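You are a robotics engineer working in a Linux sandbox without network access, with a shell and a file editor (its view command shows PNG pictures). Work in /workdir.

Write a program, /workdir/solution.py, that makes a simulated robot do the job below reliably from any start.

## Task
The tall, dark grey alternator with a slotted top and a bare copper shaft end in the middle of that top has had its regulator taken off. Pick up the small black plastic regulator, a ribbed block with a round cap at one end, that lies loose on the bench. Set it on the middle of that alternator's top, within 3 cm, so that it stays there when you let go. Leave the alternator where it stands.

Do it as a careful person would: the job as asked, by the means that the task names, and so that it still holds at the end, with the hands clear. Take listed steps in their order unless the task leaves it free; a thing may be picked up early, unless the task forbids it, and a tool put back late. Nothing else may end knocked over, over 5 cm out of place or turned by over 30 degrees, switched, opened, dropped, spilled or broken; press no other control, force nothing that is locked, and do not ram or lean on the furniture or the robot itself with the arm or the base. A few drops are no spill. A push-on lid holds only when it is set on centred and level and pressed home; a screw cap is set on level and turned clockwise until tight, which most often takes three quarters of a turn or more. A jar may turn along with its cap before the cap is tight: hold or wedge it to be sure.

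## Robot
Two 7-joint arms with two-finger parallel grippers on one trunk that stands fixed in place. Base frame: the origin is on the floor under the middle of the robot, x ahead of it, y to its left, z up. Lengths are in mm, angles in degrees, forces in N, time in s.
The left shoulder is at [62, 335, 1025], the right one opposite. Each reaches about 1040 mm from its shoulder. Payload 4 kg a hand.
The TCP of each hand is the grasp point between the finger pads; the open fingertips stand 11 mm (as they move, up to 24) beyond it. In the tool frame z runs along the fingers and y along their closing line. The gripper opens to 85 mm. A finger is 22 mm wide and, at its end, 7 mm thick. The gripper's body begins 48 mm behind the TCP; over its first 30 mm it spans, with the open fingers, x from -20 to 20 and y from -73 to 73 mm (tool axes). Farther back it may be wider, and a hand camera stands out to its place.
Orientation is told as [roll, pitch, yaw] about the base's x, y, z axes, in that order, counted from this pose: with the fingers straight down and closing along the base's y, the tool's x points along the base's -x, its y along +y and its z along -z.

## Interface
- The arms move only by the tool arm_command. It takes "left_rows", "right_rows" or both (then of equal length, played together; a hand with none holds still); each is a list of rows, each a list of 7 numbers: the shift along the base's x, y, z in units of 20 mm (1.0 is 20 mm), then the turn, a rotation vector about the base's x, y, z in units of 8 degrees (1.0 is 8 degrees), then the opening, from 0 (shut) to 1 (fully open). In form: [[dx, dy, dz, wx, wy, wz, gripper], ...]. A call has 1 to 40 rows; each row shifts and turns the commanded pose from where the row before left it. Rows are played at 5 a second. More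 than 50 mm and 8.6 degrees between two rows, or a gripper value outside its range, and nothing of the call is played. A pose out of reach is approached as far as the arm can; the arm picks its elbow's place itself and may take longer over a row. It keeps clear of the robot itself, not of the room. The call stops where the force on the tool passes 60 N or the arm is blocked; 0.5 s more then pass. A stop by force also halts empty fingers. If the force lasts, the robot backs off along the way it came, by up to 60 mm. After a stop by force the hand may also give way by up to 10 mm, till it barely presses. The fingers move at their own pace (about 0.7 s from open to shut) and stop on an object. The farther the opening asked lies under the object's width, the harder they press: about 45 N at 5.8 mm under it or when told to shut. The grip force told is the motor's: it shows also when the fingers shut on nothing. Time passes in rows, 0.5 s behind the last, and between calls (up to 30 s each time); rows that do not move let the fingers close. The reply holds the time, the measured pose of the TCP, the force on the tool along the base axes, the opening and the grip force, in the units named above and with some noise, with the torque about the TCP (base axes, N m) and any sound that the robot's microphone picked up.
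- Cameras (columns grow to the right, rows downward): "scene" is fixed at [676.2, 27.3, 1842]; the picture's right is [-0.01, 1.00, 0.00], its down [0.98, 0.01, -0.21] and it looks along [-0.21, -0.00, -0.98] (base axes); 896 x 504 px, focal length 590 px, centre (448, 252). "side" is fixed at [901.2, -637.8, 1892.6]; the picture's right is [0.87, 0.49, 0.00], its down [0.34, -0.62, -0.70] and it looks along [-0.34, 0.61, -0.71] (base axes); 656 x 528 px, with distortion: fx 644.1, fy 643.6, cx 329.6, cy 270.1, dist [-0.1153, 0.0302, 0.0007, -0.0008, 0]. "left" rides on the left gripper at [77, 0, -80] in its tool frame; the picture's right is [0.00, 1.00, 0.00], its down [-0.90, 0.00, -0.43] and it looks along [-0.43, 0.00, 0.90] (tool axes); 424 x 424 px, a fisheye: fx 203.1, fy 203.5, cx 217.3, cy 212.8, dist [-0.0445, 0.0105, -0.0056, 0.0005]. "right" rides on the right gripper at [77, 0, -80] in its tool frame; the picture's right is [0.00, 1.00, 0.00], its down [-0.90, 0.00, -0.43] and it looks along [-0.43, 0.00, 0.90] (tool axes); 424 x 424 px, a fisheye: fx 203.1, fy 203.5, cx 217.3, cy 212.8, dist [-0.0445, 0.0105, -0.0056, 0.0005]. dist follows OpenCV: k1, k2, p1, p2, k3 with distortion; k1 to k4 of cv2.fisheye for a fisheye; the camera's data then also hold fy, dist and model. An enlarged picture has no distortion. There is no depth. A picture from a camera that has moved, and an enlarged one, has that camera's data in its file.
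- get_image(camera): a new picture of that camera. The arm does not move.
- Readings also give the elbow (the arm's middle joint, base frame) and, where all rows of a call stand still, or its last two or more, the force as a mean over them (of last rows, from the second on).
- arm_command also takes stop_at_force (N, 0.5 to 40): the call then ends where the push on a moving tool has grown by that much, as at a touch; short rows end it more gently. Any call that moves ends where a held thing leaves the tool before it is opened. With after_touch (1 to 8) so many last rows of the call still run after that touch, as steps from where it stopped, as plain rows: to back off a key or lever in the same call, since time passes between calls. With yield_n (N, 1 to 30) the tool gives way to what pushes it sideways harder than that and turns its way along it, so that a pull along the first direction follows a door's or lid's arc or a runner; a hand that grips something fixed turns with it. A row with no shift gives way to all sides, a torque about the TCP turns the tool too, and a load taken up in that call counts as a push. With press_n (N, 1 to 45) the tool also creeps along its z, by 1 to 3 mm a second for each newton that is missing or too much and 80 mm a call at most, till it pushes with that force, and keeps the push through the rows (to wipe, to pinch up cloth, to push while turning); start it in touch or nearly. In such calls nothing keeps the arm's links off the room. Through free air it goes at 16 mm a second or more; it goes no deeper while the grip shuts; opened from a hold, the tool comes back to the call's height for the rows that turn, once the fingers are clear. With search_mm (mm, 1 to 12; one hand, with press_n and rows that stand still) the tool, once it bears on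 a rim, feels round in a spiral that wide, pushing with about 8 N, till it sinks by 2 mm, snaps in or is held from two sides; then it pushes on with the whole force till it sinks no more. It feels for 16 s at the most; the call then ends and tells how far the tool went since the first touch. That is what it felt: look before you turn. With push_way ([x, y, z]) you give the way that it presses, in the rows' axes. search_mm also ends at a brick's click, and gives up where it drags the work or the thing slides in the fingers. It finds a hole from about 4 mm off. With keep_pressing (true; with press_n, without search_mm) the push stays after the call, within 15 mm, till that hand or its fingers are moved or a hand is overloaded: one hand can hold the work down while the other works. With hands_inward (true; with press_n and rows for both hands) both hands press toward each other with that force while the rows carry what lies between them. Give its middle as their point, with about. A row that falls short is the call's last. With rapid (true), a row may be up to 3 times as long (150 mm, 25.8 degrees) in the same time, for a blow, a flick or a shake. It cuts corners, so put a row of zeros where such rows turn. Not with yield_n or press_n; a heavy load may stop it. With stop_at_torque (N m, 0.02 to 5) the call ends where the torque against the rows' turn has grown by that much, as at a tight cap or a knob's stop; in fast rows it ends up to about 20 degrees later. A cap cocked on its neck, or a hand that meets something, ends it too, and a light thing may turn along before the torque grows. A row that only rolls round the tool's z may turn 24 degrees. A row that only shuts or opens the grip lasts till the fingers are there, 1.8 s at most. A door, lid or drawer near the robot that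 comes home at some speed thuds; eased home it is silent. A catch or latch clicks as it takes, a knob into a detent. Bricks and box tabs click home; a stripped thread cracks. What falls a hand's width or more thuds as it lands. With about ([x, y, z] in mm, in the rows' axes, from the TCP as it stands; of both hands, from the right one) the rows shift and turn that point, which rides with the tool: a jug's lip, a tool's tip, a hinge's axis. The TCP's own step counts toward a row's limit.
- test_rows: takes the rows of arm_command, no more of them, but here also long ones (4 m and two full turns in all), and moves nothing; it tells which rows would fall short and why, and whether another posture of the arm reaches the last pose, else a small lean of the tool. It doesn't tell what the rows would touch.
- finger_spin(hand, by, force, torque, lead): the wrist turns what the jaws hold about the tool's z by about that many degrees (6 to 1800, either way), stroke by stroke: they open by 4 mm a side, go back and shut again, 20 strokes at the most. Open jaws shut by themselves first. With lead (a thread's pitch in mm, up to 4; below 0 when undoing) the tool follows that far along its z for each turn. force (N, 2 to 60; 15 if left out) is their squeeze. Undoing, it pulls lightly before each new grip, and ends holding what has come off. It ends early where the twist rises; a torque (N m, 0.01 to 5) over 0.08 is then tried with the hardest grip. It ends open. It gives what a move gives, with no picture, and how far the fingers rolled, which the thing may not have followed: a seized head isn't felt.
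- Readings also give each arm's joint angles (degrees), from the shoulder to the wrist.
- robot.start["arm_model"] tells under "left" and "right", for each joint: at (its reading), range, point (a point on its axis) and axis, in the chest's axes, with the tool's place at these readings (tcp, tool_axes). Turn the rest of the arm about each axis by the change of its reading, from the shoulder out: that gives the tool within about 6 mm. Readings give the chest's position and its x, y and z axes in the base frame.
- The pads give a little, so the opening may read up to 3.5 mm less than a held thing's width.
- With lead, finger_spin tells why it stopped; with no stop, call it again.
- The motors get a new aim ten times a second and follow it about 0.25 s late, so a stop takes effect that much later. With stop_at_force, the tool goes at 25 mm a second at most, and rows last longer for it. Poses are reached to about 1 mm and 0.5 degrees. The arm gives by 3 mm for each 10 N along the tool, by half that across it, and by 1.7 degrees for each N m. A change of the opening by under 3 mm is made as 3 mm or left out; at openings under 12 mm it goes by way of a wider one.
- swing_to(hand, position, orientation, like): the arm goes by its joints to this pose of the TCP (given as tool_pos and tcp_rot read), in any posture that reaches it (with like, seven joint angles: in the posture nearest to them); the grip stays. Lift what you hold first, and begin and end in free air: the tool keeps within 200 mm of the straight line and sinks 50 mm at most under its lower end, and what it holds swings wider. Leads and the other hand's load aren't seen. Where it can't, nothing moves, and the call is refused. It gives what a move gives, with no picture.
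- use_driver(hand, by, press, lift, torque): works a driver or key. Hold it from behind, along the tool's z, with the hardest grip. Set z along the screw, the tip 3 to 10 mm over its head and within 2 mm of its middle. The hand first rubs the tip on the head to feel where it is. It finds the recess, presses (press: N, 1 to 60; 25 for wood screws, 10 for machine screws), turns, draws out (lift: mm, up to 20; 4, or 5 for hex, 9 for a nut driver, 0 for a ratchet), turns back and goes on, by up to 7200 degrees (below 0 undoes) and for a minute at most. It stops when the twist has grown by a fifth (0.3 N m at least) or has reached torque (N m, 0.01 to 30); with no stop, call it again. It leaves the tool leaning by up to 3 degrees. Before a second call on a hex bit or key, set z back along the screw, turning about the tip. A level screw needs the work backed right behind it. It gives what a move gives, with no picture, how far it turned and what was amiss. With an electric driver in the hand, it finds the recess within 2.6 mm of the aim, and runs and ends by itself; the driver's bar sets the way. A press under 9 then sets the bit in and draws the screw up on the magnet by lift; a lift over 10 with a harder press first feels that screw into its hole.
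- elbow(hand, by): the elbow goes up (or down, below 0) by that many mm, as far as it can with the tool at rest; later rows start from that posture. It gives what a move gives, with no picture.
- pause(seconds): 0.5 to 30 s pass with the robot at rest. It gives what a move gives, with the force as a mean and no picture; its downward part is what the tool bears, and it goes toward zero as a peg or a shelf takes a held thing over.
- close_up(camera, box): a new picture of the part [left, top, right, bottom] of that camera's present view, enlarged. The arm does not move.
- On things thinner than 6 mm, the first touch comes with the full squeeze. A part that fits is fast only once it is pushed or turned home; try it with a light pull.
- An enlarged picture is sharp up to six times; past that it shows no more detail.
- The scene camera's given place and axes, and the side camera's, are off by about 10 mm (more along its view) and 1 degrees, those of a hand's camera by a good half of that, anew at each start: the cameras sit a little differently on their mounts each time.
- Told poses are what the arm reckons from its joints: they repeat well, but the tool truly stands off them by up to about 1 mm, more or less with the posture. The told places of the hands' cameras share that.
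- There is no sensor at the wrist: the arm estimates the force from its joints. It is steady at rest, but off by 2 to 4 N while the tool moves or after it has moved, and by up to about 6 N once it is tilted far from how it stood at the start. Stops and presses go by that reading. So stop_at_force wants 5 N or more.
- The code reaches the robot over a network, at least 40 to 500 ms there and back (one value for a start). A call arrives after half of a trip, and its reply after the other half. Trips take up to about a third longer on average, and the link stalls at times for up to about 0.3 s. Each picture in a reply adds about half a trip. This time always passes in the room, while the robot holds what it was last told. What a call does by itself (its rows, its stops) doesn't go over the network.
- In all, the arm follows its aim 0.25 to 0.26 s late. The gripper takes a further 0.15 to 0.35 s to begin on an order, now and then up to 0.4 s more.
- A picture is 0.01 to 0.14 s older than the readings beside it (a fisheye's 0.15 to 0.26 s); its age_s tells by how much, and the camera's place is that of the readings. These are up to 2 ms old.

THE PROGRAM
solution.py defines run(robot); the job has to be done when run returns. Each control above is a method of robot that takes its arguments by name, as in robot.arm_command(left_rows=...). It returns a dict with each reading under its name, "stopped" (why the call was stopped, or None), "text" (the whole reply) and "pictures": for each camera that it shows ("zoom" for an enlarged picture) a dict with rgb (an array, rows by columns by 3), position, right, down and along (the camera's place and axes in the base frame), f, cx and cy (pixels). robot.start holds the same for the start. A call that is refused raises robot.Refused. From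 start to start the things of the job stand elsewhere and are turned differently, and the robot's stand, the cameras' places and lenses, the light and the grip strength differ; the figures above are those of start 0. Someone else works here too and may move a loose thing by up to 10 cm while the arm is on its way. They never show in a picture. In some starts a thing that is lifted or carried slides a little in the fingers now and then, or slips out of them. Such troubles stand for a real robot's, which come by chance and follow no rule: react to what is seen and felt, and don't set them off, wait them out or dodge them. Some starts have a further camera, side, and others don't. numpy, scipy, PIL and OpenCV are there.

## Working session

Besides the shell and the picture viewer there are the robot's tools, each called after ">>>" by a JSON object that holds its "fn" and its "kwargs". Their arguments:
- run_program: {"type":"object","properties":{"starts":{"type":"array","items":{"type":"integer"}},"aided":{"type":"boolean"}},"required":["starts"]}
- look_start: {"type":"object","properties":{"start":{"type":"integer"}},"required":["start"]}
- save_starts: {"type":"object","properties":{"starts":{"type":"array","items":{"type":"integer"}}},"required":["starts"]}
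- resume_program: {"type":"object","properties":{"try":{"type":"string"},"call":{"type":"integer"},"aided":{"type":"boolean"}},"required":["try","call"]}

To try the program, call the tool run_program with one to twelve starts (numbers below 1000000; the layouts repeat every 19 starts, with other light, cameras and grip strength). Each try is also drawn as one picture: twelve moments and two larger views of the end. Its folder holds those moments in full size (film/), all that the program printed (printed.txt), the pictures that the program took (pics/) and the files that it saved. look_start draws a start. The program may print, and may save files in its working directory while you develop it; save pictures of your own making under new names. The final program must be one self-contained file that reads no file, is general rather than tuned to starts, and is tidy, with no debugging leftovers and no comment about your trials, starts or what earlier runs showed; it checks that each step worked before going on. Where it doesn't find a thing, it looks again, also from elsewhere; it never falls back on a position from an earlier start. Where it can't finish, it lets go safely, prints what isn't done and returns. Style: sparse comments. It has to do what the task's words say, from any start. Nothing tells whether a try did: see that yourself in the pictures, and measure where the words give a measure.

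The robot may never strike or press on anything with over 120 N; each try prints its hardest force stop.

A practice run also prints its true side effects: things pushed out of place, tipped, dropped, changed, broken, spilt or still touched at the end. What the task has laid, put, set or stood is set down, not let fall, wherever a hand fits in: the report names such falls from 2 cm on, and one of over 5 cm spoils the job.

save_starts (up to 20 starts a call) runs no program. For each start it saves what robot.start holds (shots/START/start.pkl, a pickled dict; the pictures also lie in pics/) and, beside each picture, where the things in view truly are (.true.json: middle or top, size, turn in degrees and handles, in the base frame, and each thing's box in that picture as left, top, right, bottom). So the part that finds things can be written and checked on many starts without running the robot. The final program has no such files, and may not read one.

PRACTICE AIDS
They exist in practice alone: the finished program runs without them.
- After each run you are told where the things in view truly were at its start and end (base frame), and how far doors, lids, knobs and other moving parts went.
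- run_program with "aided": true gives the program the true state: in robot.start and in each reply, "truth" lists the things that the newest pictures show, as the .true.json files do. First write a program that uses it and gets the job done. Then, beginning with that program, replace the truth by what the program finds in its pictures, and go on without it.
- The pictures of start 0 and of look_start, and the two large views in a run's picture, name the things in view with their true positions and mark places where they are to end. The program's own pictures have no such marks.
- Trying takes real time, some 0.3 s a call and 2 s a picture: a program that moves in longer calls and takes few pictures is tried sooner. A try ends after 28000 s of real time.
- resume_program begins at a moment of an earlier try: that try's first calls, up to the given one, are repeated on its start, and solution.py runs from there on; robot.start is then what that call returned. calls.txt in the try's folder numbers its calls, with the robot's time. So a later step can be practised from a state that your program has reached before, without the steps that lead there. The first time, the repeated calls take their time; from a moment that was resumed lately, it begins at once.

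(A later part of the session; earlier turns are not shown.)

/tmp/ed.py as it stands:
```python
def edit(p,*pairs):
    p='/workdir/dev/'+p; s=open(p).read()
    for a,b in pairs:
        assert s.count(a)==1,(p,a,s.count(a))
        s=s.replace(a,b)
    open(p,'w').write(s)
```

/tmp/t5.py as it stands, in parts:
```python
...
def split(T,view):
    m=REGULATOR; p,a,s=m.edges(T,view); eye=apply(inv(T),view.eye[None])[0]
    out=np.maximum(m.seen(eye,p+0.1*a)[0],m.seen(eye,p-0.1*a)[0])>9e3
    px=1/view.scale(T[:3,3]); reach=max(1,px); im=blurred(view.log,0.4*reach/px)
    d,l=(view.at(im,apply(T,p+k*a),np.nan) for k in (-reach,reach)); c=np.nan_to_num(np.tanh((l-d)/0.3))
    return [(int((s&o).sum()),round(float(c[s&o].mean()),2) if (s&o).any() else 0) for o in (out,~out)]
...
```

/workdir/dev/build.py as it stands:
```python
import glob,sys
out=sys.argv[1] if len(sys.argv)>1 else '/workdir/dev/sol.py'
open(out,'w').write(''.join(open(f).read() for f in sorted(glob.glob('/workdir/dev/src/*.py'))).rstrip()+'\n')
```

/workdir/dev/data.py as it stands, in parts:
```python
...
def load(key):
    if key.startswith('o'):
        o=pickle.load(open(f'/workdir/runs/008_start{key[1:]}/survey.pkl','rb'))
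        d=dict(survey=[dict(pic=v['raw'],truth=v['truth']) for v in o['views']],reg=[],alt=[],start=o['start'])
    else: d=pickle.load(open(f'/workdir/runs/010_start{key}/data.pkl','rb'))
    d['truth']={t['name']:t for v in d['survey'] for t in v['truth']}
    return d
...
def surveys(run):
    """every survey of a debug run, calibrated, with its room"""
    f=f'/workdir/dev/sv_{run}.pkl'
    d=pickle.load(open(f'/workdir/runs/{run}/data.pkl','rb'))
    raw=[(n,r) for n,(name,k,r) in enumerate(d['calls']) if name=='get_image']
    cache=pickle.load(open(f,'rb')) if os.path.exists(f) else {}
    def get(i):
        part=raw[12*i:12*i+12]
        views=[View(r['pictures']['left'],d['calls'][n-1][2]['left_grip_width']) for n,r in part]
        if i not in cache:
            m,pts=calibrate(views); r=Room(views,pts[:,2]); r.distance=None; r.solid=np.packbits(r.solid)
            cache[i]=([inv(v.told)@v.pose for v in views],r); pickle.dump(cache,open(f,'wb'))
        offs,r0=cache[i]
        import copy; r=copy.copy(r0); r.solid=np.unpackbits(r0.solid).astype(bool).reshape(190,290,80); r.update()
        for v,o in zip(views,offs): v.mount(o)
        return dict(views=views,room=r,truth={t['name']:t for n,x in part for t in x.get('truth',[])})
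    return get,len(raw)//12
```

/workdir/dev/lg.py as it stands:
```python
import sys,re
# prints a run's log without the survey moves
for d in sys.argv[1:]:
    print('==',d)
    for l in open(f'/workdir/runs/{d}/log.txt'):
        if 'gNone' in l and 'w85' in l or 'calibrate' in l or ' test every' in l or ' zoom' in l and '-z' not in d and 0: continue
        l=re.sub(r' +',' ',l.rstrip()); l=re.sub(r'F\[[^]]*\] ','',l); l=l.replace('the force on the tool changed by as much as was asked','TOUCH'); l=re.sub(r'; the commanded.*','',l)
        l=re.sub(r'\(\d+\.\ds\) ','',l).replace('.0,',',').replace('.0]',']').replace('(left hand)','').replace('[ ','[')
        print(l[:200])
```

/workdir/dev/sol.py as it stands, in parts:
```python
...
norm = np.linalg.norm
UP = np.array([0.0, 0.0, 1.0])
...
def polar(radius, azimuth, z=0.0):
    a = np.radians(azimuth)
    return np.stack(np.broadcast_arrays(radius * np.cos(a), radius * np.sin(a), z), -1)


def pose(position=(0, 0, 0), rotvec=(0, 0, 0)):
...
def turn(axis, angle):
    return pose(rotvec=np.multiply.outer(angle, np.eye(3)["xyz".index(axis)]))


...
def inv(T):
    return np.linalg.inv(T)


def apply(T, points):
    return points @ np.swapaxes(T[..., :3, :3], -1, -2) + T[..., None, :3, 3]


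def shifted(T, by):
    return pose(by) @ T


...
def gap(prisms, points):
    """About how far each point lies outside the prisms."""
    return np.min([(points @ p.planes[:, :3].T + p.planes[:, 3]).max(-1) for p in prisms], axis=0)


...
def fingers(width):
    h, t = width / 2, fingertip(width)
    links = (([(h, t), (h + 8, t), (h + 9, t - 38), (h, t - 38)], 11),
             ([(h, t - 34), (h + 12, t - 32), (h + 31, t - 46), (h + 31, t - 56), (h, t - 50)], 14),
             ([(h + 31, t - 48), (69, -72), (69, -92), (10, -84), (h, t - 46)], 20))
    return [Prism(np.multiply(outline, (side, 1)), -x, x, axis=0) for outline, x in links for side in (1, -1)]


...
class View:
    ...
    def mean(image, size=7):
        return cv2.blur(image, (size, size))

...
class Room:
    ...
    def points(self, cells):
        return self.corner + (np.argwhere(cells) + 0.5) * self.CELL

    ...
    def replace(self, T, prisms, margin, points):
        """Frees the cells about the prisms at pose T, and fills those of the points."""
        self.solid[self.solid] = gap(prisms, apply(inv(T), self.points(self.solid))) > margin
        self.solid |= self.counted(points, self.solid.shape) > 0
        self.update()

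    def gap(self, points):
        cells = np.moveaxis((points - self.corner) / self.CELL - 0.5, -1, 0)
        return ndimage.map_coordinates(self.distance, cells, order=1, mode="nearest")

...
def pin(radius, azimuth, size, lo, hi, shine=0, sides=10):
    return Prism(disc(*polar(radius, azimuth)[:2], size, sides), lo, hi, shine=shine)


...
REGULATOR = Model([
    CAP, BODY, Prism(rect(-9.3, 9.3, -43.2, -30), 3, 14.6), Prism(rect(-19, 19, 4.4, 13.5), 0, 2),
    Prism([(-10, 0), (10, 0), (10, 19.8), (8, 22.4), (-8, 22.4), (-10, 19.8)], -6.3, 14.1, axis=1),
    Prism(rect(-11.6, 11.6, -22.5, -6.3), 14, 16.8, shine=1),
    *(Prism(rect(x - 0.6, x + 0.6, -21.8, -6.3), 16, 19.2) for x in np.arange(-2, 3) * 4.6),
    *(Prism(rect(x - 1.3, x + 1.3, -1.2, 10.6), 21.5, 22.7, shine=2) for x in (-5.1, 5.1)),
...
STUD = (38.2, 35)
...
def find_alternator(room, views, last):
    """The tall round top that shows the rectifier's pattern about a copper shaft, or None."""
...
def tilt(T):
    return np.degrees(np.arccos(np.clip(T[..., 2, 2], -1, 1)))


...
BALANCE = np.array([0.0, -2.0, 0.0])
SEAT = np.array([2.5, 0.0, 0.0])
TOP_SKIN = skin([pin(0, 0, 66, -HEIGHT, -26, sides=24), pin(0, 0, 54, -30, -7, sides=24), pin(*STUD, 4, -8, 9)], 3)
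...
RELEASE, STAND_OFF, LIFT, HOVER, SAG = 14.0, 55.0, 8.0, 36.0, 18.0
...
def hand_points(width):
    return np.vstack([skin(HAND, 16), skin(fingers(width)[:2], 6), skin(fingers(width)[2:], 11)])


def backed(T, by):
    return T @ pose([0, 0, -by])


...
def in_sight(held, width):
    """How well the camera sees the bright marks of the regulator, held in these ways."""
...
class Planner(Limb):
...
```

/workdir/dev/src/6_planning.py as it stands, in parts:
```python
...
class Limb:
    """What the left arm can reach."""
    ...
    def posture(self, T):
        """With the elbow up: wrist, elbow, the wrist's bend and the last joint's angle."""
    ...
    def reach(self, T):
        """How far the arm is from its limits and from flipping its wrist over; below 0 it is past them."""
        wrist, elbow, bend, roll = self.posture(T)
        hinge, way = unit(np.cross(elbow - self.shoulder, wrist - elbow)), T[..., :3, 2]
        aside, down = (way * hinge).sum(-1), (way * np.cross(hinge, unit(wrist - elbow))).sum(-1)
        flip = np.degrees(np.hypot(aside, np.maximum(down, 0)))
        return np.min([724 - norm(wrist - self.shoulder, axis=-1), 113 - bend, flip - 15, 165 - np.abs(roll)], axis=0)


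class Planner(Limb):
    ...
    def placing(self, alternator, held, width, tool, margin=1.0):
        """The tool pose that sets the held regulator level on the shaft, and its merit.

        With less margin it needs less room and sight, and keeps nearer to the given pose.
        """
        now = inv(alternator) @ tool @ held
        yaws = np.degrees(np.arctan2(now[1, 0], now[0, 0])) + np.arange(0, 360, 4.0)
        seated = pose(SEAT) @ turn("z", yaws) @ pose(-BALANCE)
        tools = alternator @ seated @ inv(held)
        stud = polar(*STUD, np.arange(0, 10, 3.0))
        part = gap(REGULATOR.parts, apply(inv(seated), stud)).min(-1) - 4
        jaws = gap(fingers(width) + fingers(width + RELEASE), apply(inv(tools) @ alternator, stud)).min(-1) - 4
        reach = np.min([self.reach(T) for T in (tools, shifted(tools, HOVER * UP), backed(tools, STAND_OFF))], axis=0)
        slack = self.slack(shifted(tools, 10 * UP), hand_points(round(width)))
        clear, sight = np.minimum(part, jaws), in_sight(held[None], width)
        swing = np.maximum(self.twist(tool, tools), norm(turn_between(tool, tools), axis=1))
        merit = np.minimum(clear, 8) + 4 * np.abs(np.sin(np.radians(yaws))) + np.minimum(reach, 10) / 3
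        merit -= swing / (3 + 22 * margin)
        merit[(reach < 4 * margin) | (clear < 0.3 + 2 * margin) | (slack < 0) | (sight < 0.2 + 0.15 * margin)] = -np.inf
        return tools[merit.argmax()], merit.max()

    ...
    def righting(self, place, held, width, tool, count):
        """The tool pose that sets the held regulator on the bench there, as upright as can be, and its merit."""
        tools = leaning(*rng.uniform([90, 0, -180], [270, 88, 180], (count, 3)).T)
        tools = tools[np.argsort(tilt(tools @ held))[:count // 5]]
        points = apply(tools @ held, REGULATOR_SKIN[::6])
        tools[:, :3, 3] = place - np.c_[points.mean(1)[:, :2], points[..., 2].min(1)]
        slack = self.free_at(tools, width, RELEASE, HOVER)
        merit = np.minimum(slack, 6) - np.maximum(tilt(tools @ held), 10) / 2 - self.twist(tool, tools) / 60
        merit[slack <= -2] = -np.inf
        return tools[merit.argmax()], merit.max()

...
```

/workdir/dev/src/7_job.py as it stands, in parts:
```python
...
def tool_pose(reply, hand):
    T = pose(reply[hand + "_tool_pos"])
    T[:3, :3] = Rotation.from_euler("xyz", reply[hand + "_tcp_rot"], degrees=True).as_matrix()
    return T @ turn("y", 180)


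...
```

View /tmp/a.png

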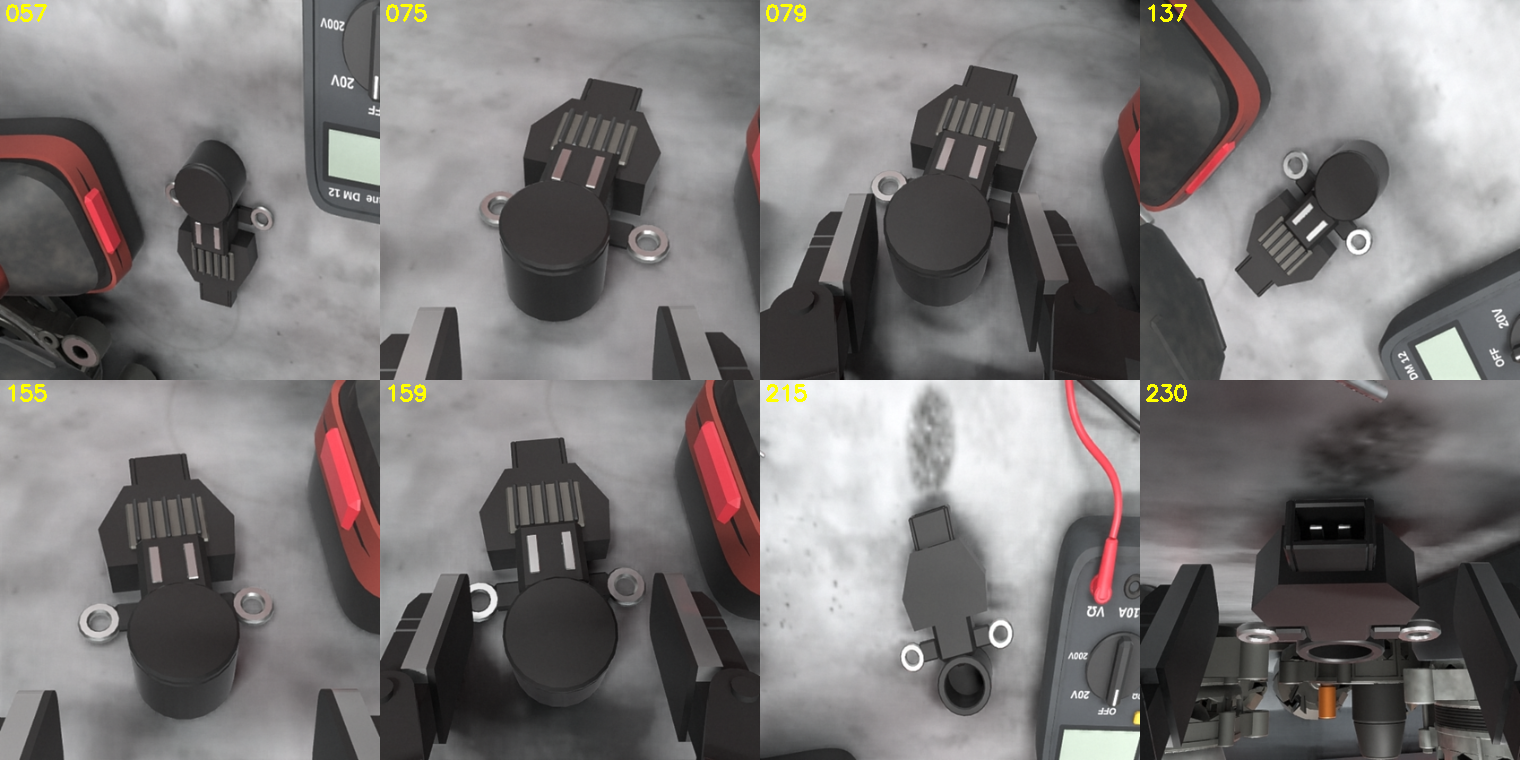

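```bash
cd /workdir/dev; PYTHONPATH=/tmp python3 - <<'E'
from ed import edit
edit('src/6_planning.py',
('''        return np.min([724 - norm(wrist - self.shoulder, axis=-1), 113 - bend, flip - 15, 165 - np.abs(roll)], axis=0)
''','''        span = norm(wrist - self.shoulder, axis=-1)
        return np.min([724 - span, span - 280, 113 - bend, flip - 15, 165 - np.abs(roll)], axis=0)
'''))
E
cd ..; sh dev/mk.sh; python3 - <<'E'
import sys; sys.path.insert(0,'/workdir/dev')
from data import *
import glob
L=Limb(np.array([62,335,1025.]))
for f in sorted(glob.glob('/workdir/runs/03[1-8]_*/data.pkl')):
    d=pickle.load(open(f,'rb'))
    R=[r for n,k,r in d['calls'] if 'left_tool_pos' in r]
    if not R: continue
    T=np.array([tool_pose(r,'left') for r in R]); q=np.array([r['left_joint angles'] for r in R])
    s=norm(L.posture(T)[0]-L.shoulder,axis=1); i=s.argmin()
    print(f.split('/')[-2],round(s[i]),q[i,3],'q min',q.min(0).round(),'max',q.max(0).round())
print(d['start']['arm_model']['left']['range'])
E
```

```text
031_start72 455 104.8 q min [-17.  16. -32.  21.  -4.  16. -93.] max [ 45.  42.  16. 105. 116. 102. 159.]
032_start73 541 87.2 q min [-14.  -1. -19.  22. -17.  35. -86.] max [ 47.  47.  40.  87.  27. 103. 169.]
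032_start74 544 85.3 q min [-37.  13. -69.  21.   0.  29. -94.] max [ 44.  46.  11.  85.  54. 103. 154.]
032_start75 421 112.9 q min [  -8.   -1.  -17.   22.  -28.   19. -149.] max [ 81.  50.  58. 113. 102. 104. 168.]
032_start76 567 80.2 q min [ -1.   1.  -2.  22. -41.  48. -85.] max [ 48.  48.  46.  80.  21. 103. 168.]
032_start77 560 82.0 q min [  3.  -0.  -6.  22. -18.  38. -86.] max [ 44.  45.  39.  82.  23. 102. 163.]
032_start78 587 75.1 q min [  5.   4.  -4.  23. -34.  54. -85.] max [ 42.  48.  42.  75.  22. 104. 163.]
033_start79 548 84.3 q min [ -6.   3. -10.  22. -53.  37. -85.] max [ 41.  53.  40.  84.  23. 102. 166.]
033_start80 574 78.5 q min [  1.   4.  -6.  21. -36.  49. -84.] max [ 48.  41.  44.  78.  20. 103. 166.]
033_start81 567 80.2 q min [  5.   1.  -4.  22. -40.  61. -85.] max [ 44.  55.  41.  80.  20. 102. 164.]
033_start82 578 78.3 q min [  3.   5.  -6.  22. -17.  36. -86.] max [ 48.  46.  40.  78.  22. 103. 163.]
033_start83 579 77.4 q min [  4.   0.  -4.  22. -25.  39. -84.] max [ 41.  44.  42.  77.  20. 109. 164.]
033_start84 395 117.9 q min [ -28.    6.  -37.    5.  -30.   32. -169.] max [ 82.  53.  47. 118. 104. 108. 168.]
034_start84 315 132.4 q min [ -23.   11. -112.   21. -172. -118. -135.] max [ 95.  54.  68. 132.  40. 102. 175.]
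036_start84 544 85.2 q min [ -20.   16.  -35.   22.  -28.   56. -117.] max [ 95.  71.  94.  85.  61. 104. 159.]
037_start84 381 121.1 q min [-19.  12. -35.   2. -44. -16. -94.] max [ 89.  50.  99. 121.  67. 105. 174.]
038_start85 562 81.5 q min [  5.  -0.  -4.  22. -24.  38. -85.] max [ 44.  41.  41.  82.  22. 102. 163.]
038_start86 577 77.9 q min [  1.   3.  -1.  23. -40.  54. -84.] max [ 55.  61.  47.  78.  19. 103. 164.]
038_start87 583 77.3 q min [ -4.  -8. -10.  23. -32.  61. -87.] max [ 88.  58.  65.  77.   7. 108. 172.]
038_start88 586 75.4 q min [  4.   6.  -6.  22. -27.  55. -86.] max [ 43.  49.  40.  75.  23. 103. 162.]
038_start89 576 77.7 q min [  3.   4.  -6.  22. -39.  60. -85.] max [ 43.  58.  40.  78.  21. 103. 163.]
038_start90 583 76.1 q min [ -6.   5.  -8.  16. -28.  55. -87.] max [ 47.  70.  36.  76.  24. 103. 162.]
[[-175.0, 175.0], [-126.0, 126.0], [-175.0, 175.0], [2.0, 145.0], [-175.0, 175.0], [-117.0, 117.0], [-175.0, 175.0]]
```

>>> {"fn": "resume_program", "kwargs": {"try": "039_start94", "call": 143, "aided": true}}

```text
start 94: the program ran to its end; ended at 1063 s after 228 calls; force stops 0; side effects: none; picture: runs/042_start94/film.png
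truly, at the start (base frame, mm): spare regulator middle [766.0, 129.0, 894.0], turned 89.0 degrees; dirty alternator middle [625.0, -58.0, 956.0], turned -78.0 degrees; red test probe middle [534.0, 51.0, 885.0], turned -22.0 degrees; black test probe middle [569.0, -11.0, 885.0], turned -26.0 degrees; red test lead middle [501.0, 85.0, 831.0]; wrench socket middle [737.0, 163.0, 1070.0], turned to 0.0 degrees (shut 0.0, open 360.0); cross bit middle [563.0, 310.0, 890.0], turned -103.0 degrees; red tool tin middle [571.0, 313.0, 892.0], turned -19.0 degrees; cross bit middle [563.0, 324.0, 890.0], turned -105.0 degrees; multimeter dial middle [653.0, 212.0, 915.0], turned to 0.0 degrees (shut -100.0, open 100.0); black test lead middle [501.0, 54.0, 806.0]; flat bit middle [602.0, 296.0, 890.0], turned -113.0 degrees; hand impact driver middle [609.0, -314.0, 895.0], turned -75.0 degrees; flat bit middle [601.0, 307.0, 890.0], turned -117.0 degrees; digital multimeter middle [662.0, 213.0, 901.0], turned -86.0 degrees; red tin lid middle [591.0, 369.0, 892.0], turned to 180.0 degrees (shut 0.0, open 180.0)
truly, at the end (base frame, mm): spare regulator middle [629.0, -59.0, 1037.0], turned -80.0 degrees; dirty alternator middle [625.0, -58.0, 956.0], turned -78.0 degrees; cordless impact wrench middle [769.0, 43.0, 1013.0], turned 105.0 degrees; wrench socket middle [737.0, 163.0, 1070.0], turned to 0.0 degrees (shut 0.0, open 360.0); black test probe middle [569.0, -11.0, 885.0], turned -26.0 degrees; battery release button middle [761.0, 74.0, 914.0], slid to -0.0 (shut 0.0, open 2.0); vented cover middle [739.0, -105.0, 891.0], turned -82.0 degrees; wrench battery middle [774.0, 27.0, 901.0], turned 105.0 degrees; red test probe middle [525.0, 56.0, 885.0],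 turned -24.0 degrees; claw rotor middle [901.0, -43.0, 944.0], turned -120.0 degrees; multimeter dial middle [653.0, 212.0, 915.0], turned to 0.0 degrees (shut -100.0, open 100.0); plain cover middle [843.0, -166.0, 898.0], turned -89.0 degrees; front housing middle [878.0, -15.0, 900.0], turned -90.0 degrees; digital multimeter middle [662.0, 213.0, 901.0], turned -86.0 degrees; big LED bulb middle [979.0, 72.0, 996.0], turned -90.0 degrees; rear housing middle [785.0, -278.0, 917.0], turned 98.0 degrees
truly, parts that move: wrench socket turns from 0 (shut) to 360 (open) degrees: 0 at the start, 0 to 0 on the way, 0 at the end; multimeter dial turns from -100 (shut) to 100 (open) degrees: 0 at the start, 0 to 0 on the way, 0 at the end; red tin lid turns from 0 (shut) to 180 (open) degrees: 180 at the start, 180 to 180 on the way, 180 at the end; battery release button slides from 0 (shut) to 2 (open) mm: -0 at the start, -0 to -0 on the way, -0 at the end; red spray button slides from 0 (shut) to 2 (open) mm: -0 at the start, -0 to -0 on the way, -0 at the end; yellow hold button slides from 0 (shut) to 2 (open) mm: -0 at the start, -0 to -0 on the way, -0 at the end
Not yet: the regulator had to be set down for a new grasp.
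Not yet: the regulator had to be set down for a new grasp.
Done: the regulator rests on the alternator, 3 mm from the middle.
```

```bash
cd /workdir; python3 dev/lg.py 042_start94 | grep -v 'zoom\|elbow\|route\|likely\|lumps\|find_alt' | grep -v 'g15.*w85\| [13]v score\|gNone.*w84' | awk '!/15rows/ || /stopped/' | cut -c1-190
```

```text
== 042_start94
 identify #47 2 views score 0.69 0.76 [647.2 125.1 890.8] tilt 168 true [[647, 126, 890], 109, 167]
 picks 7
 w42 [623.9 117.4 909.3] lean 45 az 197 low roll 62 slack 8.4 open 64
 w42 [624.3 117.4 909.2] lean 44 az 198 low roll 65 slack 8.1 open 64
 w42 [622. 116.5 907. ] lean 55 az 199 flip roll -138 slack 10.0 open 64
#49 530.5s 6rows gNone [619.2 157.8 1219.7] lean 20 az 179 low q567 [23, 93, 154] w64.0 | reg [647, 126, 890] yaw 109.0 tilt 167
#55 554.0s 4rows g10 [624.9 118. 908. ] lean 45 az 197 low q567 [78, 40, 62] w64.0 | reg [647, 126, 890] yaw 109.0 tilt 167
#58 563.5s 6rows gNone [624.7 117.8 908.1] lean 45 az 197 low q567 [78, 40, 62] w42.0 | reg [647, 126, 890] yaw 109.0 tilt 167
#59 569.2s 7rows g12 [624.3 117.9 1036.9] lean 45 az 197 low q567 [60, 50, 87] w42.0 | reg [647, 126, 1019] yaw 109.0 tilt 167
 seat none
 righting [581.6 104.4 935.7] lean 78 az 204 flip merit -33 tilt 69
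#65 593.9s 6rows g15 [581.5 104.7 971.7] lean 78 az 204 flip q567 [91, 66, -159] w42.0 | reg [608, 116, 963] yaw -66.0 tilt 68
#67 599.5s 9rows g5 [581.3 104.5 933.3] lean 78 az 204 flip q567 [93, 66, -165] w42.0 | reg [608, 116, 925] yaw -66.0 tilt 68 stopped in row 8 : TOUCH
#68 601.7s 6rows gNone [581.3 104.5 933.3] lean 78 az 204 flip q567 [93, 66, -165] w56.0 | reg [554, 100, 899] yaw -110.0 tilt 9
#69 604.4s 3rows g15 [531.4 82.6 944.5] lean 78 az 204 flip q567 [87, 70, -164] w56.0 | reg [554, 100, 899] yaw -110.0 tilt 9
>> Not yet: the regulator had to be set down for a new grasp.
#74 624.0s 5rows g15 [625.2 184.3 1220.4] lean 20 az 181 flip q567 [7, 92, -97] w56.0 | reg [554, 100, 899] yaw -110.0 tilt 9
#116 711.7s 2rows g15 [645.4 52.6 1211.1] lean 25 az 160 flip q567 [22, 87, 66] w84.8 | reg [554, 100, 899] yaw -110.0 tilt 9
#120 722.4s 3rows g15 [579.4 228.9 1228.5] lean 12 az 179 flip q567 [11, 102, 25] w84.8 | reg [554, 100, 899] yaw -110.0 tilt 9
 identify #122 2 views score 0.71 0.73 [554.3 98.8 899.5] tilt 8 true [[554, 100, 899], -110, 9]
 picks 10
 w29 [584. 89.7 914.2] lean 16 az 133 flip roll 4 slack 14.9 open 51
 w29 [586.4 89.9 912.6] lean 12 az 155 low roll 155 slack 12.4 open 51
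 w29 [582.3 90.1 913. ] lean 14 az 130 flip roll 4 slack 10.7 open 51
#124 755.9s 6rows gNone [579.3 228.8 1228.2] lean 12 az 180 flip q567 [11, 102, 25] w50.8 | reg [554, 100, 899] yaw -110.0 tilt 9
#126 769.0s 10rows g15 [574.2 100.8 966.6] lean 16 az 132 flip q567 [2, 52, -4] w50.8 | reg [554, 100, 899] yaw -110.0 tilt 9
#129 778.4s 4rows g10 [584.3 88.6 913.8] lean 15 az 131 flip q567 [4, 45, -6] w50.8 | reg [554, 100, 899] yaw -110.0 tilt 9
#132 787.2s 6rows gNone [584.3 88.8 914.2] lean 16 az 132 flip q567 [4, 45, -6] w28.8 | reg [554, 99, 899] yaw -112.0 tilt 9
#133 788.3s 1rows g12 [584.5 89. 928.1] lean 16 az 132 flip q567 [3, 47, -5] w28.8 | reg [554, 100, 913] yaw -112.0 tilt 9
 seat [651.1 -81.5 1055.5] lean 19 az 135 flip
#136 809.1s 4rows g15 [651.2 -81.9 1091.3] lean 19 az 134 flip q567 [11, 87, 8] w28.8 | reg [631, -59, 1071] yaw -138.0 tilt 3
 fit_held #138 scores 0.65 0.74 sight 0.67 err [-1.4 -1.3 -0.3] tilt 2/3 yaw -138/-138.0
 search alt score 0.58 [624.7 -58.9 1023.4] rpy [-0. -0. 11.1]
 seat none
 righting [629. 75.8 918. ] lean 22 az 162 flip merit 1 tilt 10
#142 832.4s 8rows g15 [629.2 75.8 953.8] lean 22 az 161 flip q567 [17, 43, 3] w28.8 | reg [609, 99, 934] yaw -132.0 tilt 9
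#144 838.0s 9rows g5 [629.4 75. 917.7] lean 22 az 162 flip q567 [18, 38, 1] w28.8 | reg [610, 99, 898] yaw -135.0 tilt 9 stopped in row 7 : TOUCH
#145 840.1s 6rows gNone [629.3 75. 917.7] lean 22 az 162 flip q567 [18, 38, 1] w43.2 | reg [611, 99, 894] yaw -137.0 tilt 0
#146 842.9s 3rows g15 [609.4 82.1 969.3] lean 22 az 162 flip q567 [16, 44, 3] w43.2 | reg [611, 99, 894] yaw -137.0 tilt 0
>> Not yet: the regulator had to be set down for a new grasp.
#149 857.1s 7rows g15 [665.2 68.9 1212.9] lean 30 az 160 flip q567 [10, 77, -8] w43.2 | reg [611, 99, 894] yaw -137.0 tilt 0
 identify #196 2 views score 0.76 0.75 [610.9 98.3 895.1] tilt 0 true [[611, 99, 894], -137, 0]
 picks 12
 w42 [602. 108. 910.3] lean 18 az 132 flip roll 38 slack 10.1 open 64
 w42 [601.9 108.2 910.4] lean 17 az 134 flip roll 36 slack 10.2 open 64
 w42 [600.9 109.2 910.6] lean 17 az 310 flip roll -156 slack 11.1 open 64
#198 979.8s 6rows gNone [665.1 128.7 1221.6] lean 30 az 160 flip q567 [5, 76, -1] w64.4 | reg [611, 99, 894] yaw -137.0 tilt 0
#200 991.8s 8rows g15 [591.2 121. 962.7] lean 18 az 132 flip q567 [1, 50, 28] w64.4 | reg [611, 99, 894] yaw -137.0 tilt 0
#203 1001.1s 4rows g10 [601.5 108.1 909.5] lean 17 az 131 flip q567 [3, 43, 27] w64.4 | reg [611, 99, 894] yaw -137.0 tilt 0
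#206 1011.0s 6rows gNone [601.6 108.4 910.3] lean 17 az 131 flip q567 [3, 43, 27] w42.0 | reg [611, 99, 894] yaw -137.0 tilt 0
#207 1016.7s 7rows g12 [601.3 108.3 1037.7] lean 17 az 131 flip q567 [1, 63, 26] w42.0 | reg [610, 99, 1022] yaw -137.0 tilt 0
 seat [616.7 -59.9 1053.6] lean 17 az 187 flip
#210 1029.1s 5rows g15 [616. -59.6 1090.3] lean 17 az 187 flip q567 [11, 92, -46] w41.6 | reg [628, -56, 1072] yaw -76.0 tilt 9
 fit_held #212 scores 0.62 0.83 sight 1.00 err [-0.5 -2.5 1.3] tilt 7/9 yaw -76/-76.0
 search alt score 0.75 [624.4 -60.3 1025.2] rpy [-0. -0. 13.8]
 seat [615.7 -61.2 1054.6] lean 24 az 183 flip
#215 1039.2s 2rows g15 [615.6 -61.4 1090.9] lean 24 az 183 flip q567 [15, 78, -46] w41.6 | reg [630, -58, 1074] yaw -80.0 tilt 2
#217 1044.9s 9rows g5 [615.2 -61.4 1053.7] lean 25 az 183 flip q567 [16, 70, -49] w41.6 | reg [630, -58, 1037] yaw -80.0 tilt 1 stopped in row 7 : TOUCH
 sits_alike True
 balanced True
#220 1048.2s 6rows gNone [615.1 -61.3 1053.9] lean 24 az 183 flip q567 [16, 71, -48] w55.6 | reg [629, -59, 1037] yaw -80.0 tilt 0
#221 1050.9s 3rows g15 [592.4 -62.8 1104.5] lean 24 az 183 flip q567 [16, 78, -48] w55.6 | reg [629, -59, 1037] yaw -80.0 tilt 0
#225 1061.6s 3rows g15 [630.5 -28.2 1211.5] lean 32 az 150 flip q567 [7, 74, -6] w55.6 | reg [629, -59, 1037] yaw -80.0 tilt 0
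 fit_regulator #227 2v score 1.66 err [-1.4 -0.9 -1.4] tilt 2/0 yaw -80/-80.0
 fit_regulator #227 2v score 1.66 err [-1.4 -0.9 -1. ] tilt 2/0 yaw -80/-80.0
>> Done: the regulator rests on the alternator, 3 mm from the middle.
peak ['VmHWM:\t 516136 kB']
```

```bash
cd /workdir; cat > /tmp/t46.py <<'E'
import sys; sys.path.insert(0,'/workdir/dev')
from data import *
run='042_start94'
d=pickle.load(open(f'/workdir/runs/{run}/data.pkl','rb'))
get,n=surveys(run); s=get(1); room=s['room']
alt0=find_alternator(room,s['views'],None); print(alt0[:3,3])
room.replace(alt0,[pin(0,0,72,-26,25,sides=24)],0,apply(alt0,TOP_SKIN))
L=[l for l in d['looks'] if 137<=l[0]<=141]
for l in L: print(l[0],l[1],l[3][0][:3,3])
tool=tool_pose(d['calls'][136][2],'left'); held=inv(tool)@L[0][3][0]; alt=L[1][3][0]; held0=inv(tool)@L[0][2]
P=Planner(room,np.array([62,335,1025.])); width=28.8
for h,alternator in ((held0,alt0),(held,alt)):
    now = inv(alternator) @ tool @ h
    yaws = np.degrees(np.arctan2(now[1, 0], now[0, 0])) + np.arange(0, 360, 12.0)
    seated = pose(SEAT) @ turn("z", yaws) @ pose(-BALANCE)
    tools = alternator @ seated @ inv(h)
    stud = polar(*STUD, np.arange(0, 10, 3.0))
    part = gap(REGULATOR.parts, apply(inv(seated), stud)).min(-1) - 4
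    jaws = gap(fingers(width) + fingers(width + RELEASE), apply(inv(tools) @ alternator, stud)).min(-1) - 4
    reach = np.min([P.reach(T) for T in (tools, shifted(tools, HOVER * UP), backed(tools, STAND_OFF))], axis=0)
    slack = P.slack(shifted(tools, 10 * UP), hand_points(round(width)))
    for k,v in dict(yaws=yaws%360,part=part,jaws=jaws,reach=reach,slack=slack).items(): print(k.ljust(6),' '.join(f'{x:4.0f}' for x in v))
    print(in_sight(h[None],width), 180-tilt(h))
E
python3 /tmp/t46.py
```

```text
[ 625.49  -59.18 1023.81]
138 True [ 630.01  -60.4  1057.69]
140 False [ 624.68  -58.87 1023.44]
yaws    213  225  237  249  261  273  285  297  309  321  333  345  357    9   21   33   45   57   69   81   93  105  117  129  141  153  165  177  189  201
part      8    3    0    1    5    2   -5  -10  -13   -9   -2    4    3    0    1    5   10    9    7    6    3    0   -7   -9   -4    1    4    7    7   10
jaws     22   18   11    4   -1   -6   -3    4    9    1   -5   -4    1    6   13   18   24   28   32   37   42   45   47   48   47   44   41   36   30   28
reach     3    4    3   -1   -8  -17  -29  -44  -60  -75  -90 -103 -115 -124 -131 -136 -137 -135 -131 -123 -114 -102  -88  -73  -58  -42  -28  -16   -7   -1
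slack    21   20   14    9    5    5    5    7   10    6    5    5    6   10   17   21   21   21   21   21   21   21   21   21   21   21   21   21   21   21
[0.67] 18.573652614368086
yaws    211  223  235  247  259  271  283  295  307  319  331  343  355    7   19   31   43   55   67   79   91  103  115  127  139  151  163  175  187  199
part      9    4    0    0    4    3   -3  -10  -13  -10   -4    3    4    1    0    4    9    9    7    6    4   -0   -6   -9   -6   -0    4    6    7    9
jaws     22   18   11    5   -1   -5   -3    4    9    1   -5   -3    2    8   15   19   26   29   34   39   44   47   49   49   48   45   41   36   30   29
reach    -4   -2   -3   -6  -11  -18  -29  -42  -55  -69  -83  -96 -107 -116 -123 -128 -130 -129 -126 -120 -112 -102  -90  -76  -63  -49  -35  -23  -15   -9
slack    21   20   15    9    5    5    5    8   10    6    6    6    7   11   18   21   21   21   21   21   21   21   21   21   21   21   21   21   21   21
[0.67] 17.40668700277672
```

```bash
cd /workdir/dev; PYTHONPATH=/tmp python3 - <<'E'
from ed import edit
edit('src/6_planning.py',
('''        merit[(reach < 4 * margin) | (clear < 0.3 + 2 * margin) | (slack < 0) | (sight < 0.2 + 0.15 * margin)] = -np.inf
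''','''        fit = (reach >= 8 * margin - 3) & (clear >= 0.3 + 2 * margin) & (slack >= 0) & (sight >= 0.2 + 0.15 * margin)
        merit[~fit] = -np.inf
'''),
('''        tools[:, :3, 3] = place - np.c_[points.mean(1)[:, :2], points[..., 2].min(1)]
''','''        topple = -35 * (tools @ held)[:, :2, 2]
        tools[:, :3, 3] = place - np.c_[points.mean(1)[:, :2] + topple, points[..., 2].min(1)]
'''))
E
cd ..; sh dev/mk.sh
```

```text
(no output)
```

>>> {"fn": "resume_program", "kwargs": {"try": "039_start94", "call": 143, "aided": true}}

```text
start 94: the program ran to its end; ended at 1082 s after 258 calls; force stops 0; side effects: none; picture: runs/043_start94/film.png
truly, at the start (base frame, mm): spare regulator middle [766.0, 129.0, 894.0], turned 89.0 degrees; dirty alternator middle [625.0, -58.0, 956.0], turned -78.0 degrees; red test probe middle [534.0, 51.0, 885.0], turned -22.0 degrees; black test probe middle [569.0, -11.0, 885.0], turned -26.0 degrees; red test lead middle [501.0, 85.0, 831.0]; wrench socket middle [737.0, 163.0, 1070.0], turned to 0.0 degrees (shut 0.0, open 360.0); cross bit middle [563.0, 310.0, 890.0], turned -103.0 degrees; red tool tin middle [571.0, 313.0, 892.0], turned -19.0 degrees; cross bit middle [563.0, 324.0, 890.0], turned -105.0 degrees; multimeter dial middle [653.0, 212.0, 915.0], turned to 0.0 degrees (shut -100.0, open 100.0); black test lead middle [501.0, 54.0, 806.0]; flat bit middle [602.0, 296.0, 890.0], turned -113.0 degrees; hand impact driver middle [609.0, -314.0, 895.0], turned -75.0 degrees; flat bit middle [601.0, 307.0, 890.0], turned -117.0 degrees; digital multimeter middle [662.0, 213.0, 901.0], turned -86.0 degrees; red tin lid middle [591.0, 369.0, 892.0], turned to 180.0 degrees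 (shut 0.0, open 180.0)
truly, at the end (base frame, mm): spare regulator middle [629.0, -58.0, 1037.0], turned -84.0 degrees; dirty alternator middle [625.0, -58.0, 956.0], turned -78.0 degrees; cordless impact wrench middle [769.0, 43.0, 1013.0], turned 105.0 degrees; wrench socket middle [737.0, 163.0, 1070.0], turned to 0.0 degrees (shut 0.0, open 360.0); black test probe middle [569.0, -11.0, 885.0], turned -26.0 degrees; battery release button middle [761.0, 74.0, 914.0], slid to -0.0 (shut 0.0, open 2.0); vented cover middle [739.0, -105.0, 891.0], turned -82.0 degrees; wrench battery middle [774.0, 27.0, 901.0], turned 105.0 degrees; red test probe middle [534.0, 51.0, 885.0], turned -22.0 degrees; small nut middle [754.0, -40.0, 882.0], turned -90.0 degrees; claw rotor middle [901.0, -43.0, 944.0], turned -120.0 degrees; multimeter dial middle [653.0, 212.0, 915.0], turned to 0.0 degrees (shut -100.0, open 100.0); plain cover middle [843.0, -166.0, 898.0], turned -89.0 degrees; front housing middle [878.0, -15.0, 900.0], turned -90.0 degrees; digital multimeter middle [662.0, 213.0, 901.0], turned -86.0 degrees; big LED bulb middle [979.0, 72.0, 996.0], turned -90.0 degrees
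truly, parts that move: wrench socket turns from 0 (shut) to 360 (open) degrees: 0 at the start, 0 to 0 on the way, 0 at the end; multimeter dial turns from -100 (shut) to 100 (open) degrees: 0 at the start, 0 to 0 on the way, 0 at the end; red tin lid turns from 0 (shut) to 180 (open) degrees: 180 at the start, 180 to 180 on the way, 180 at the end; battery release button slides from 0 (shut) to 2 (open) mm: -0 at the start, -0 to -0 on the way, -0 at the end; red spray button slides from 0 (shut) to 2 (open) mm: -0 at the start, -0 to -0 on the way, -0 at the end; yellow hold button slides from 0 (shut) to 2 (open) mm: -0 at the start, -0 to -0 on the way, -0 at the end
Not yet: the regulator slipped from the fingers.
Not yet: there is no free way for the hand.
Not yet: the regulator had to be set down for a new grasp.
Done: the regulator rests on the alternator, 4 mm from the middle.
```

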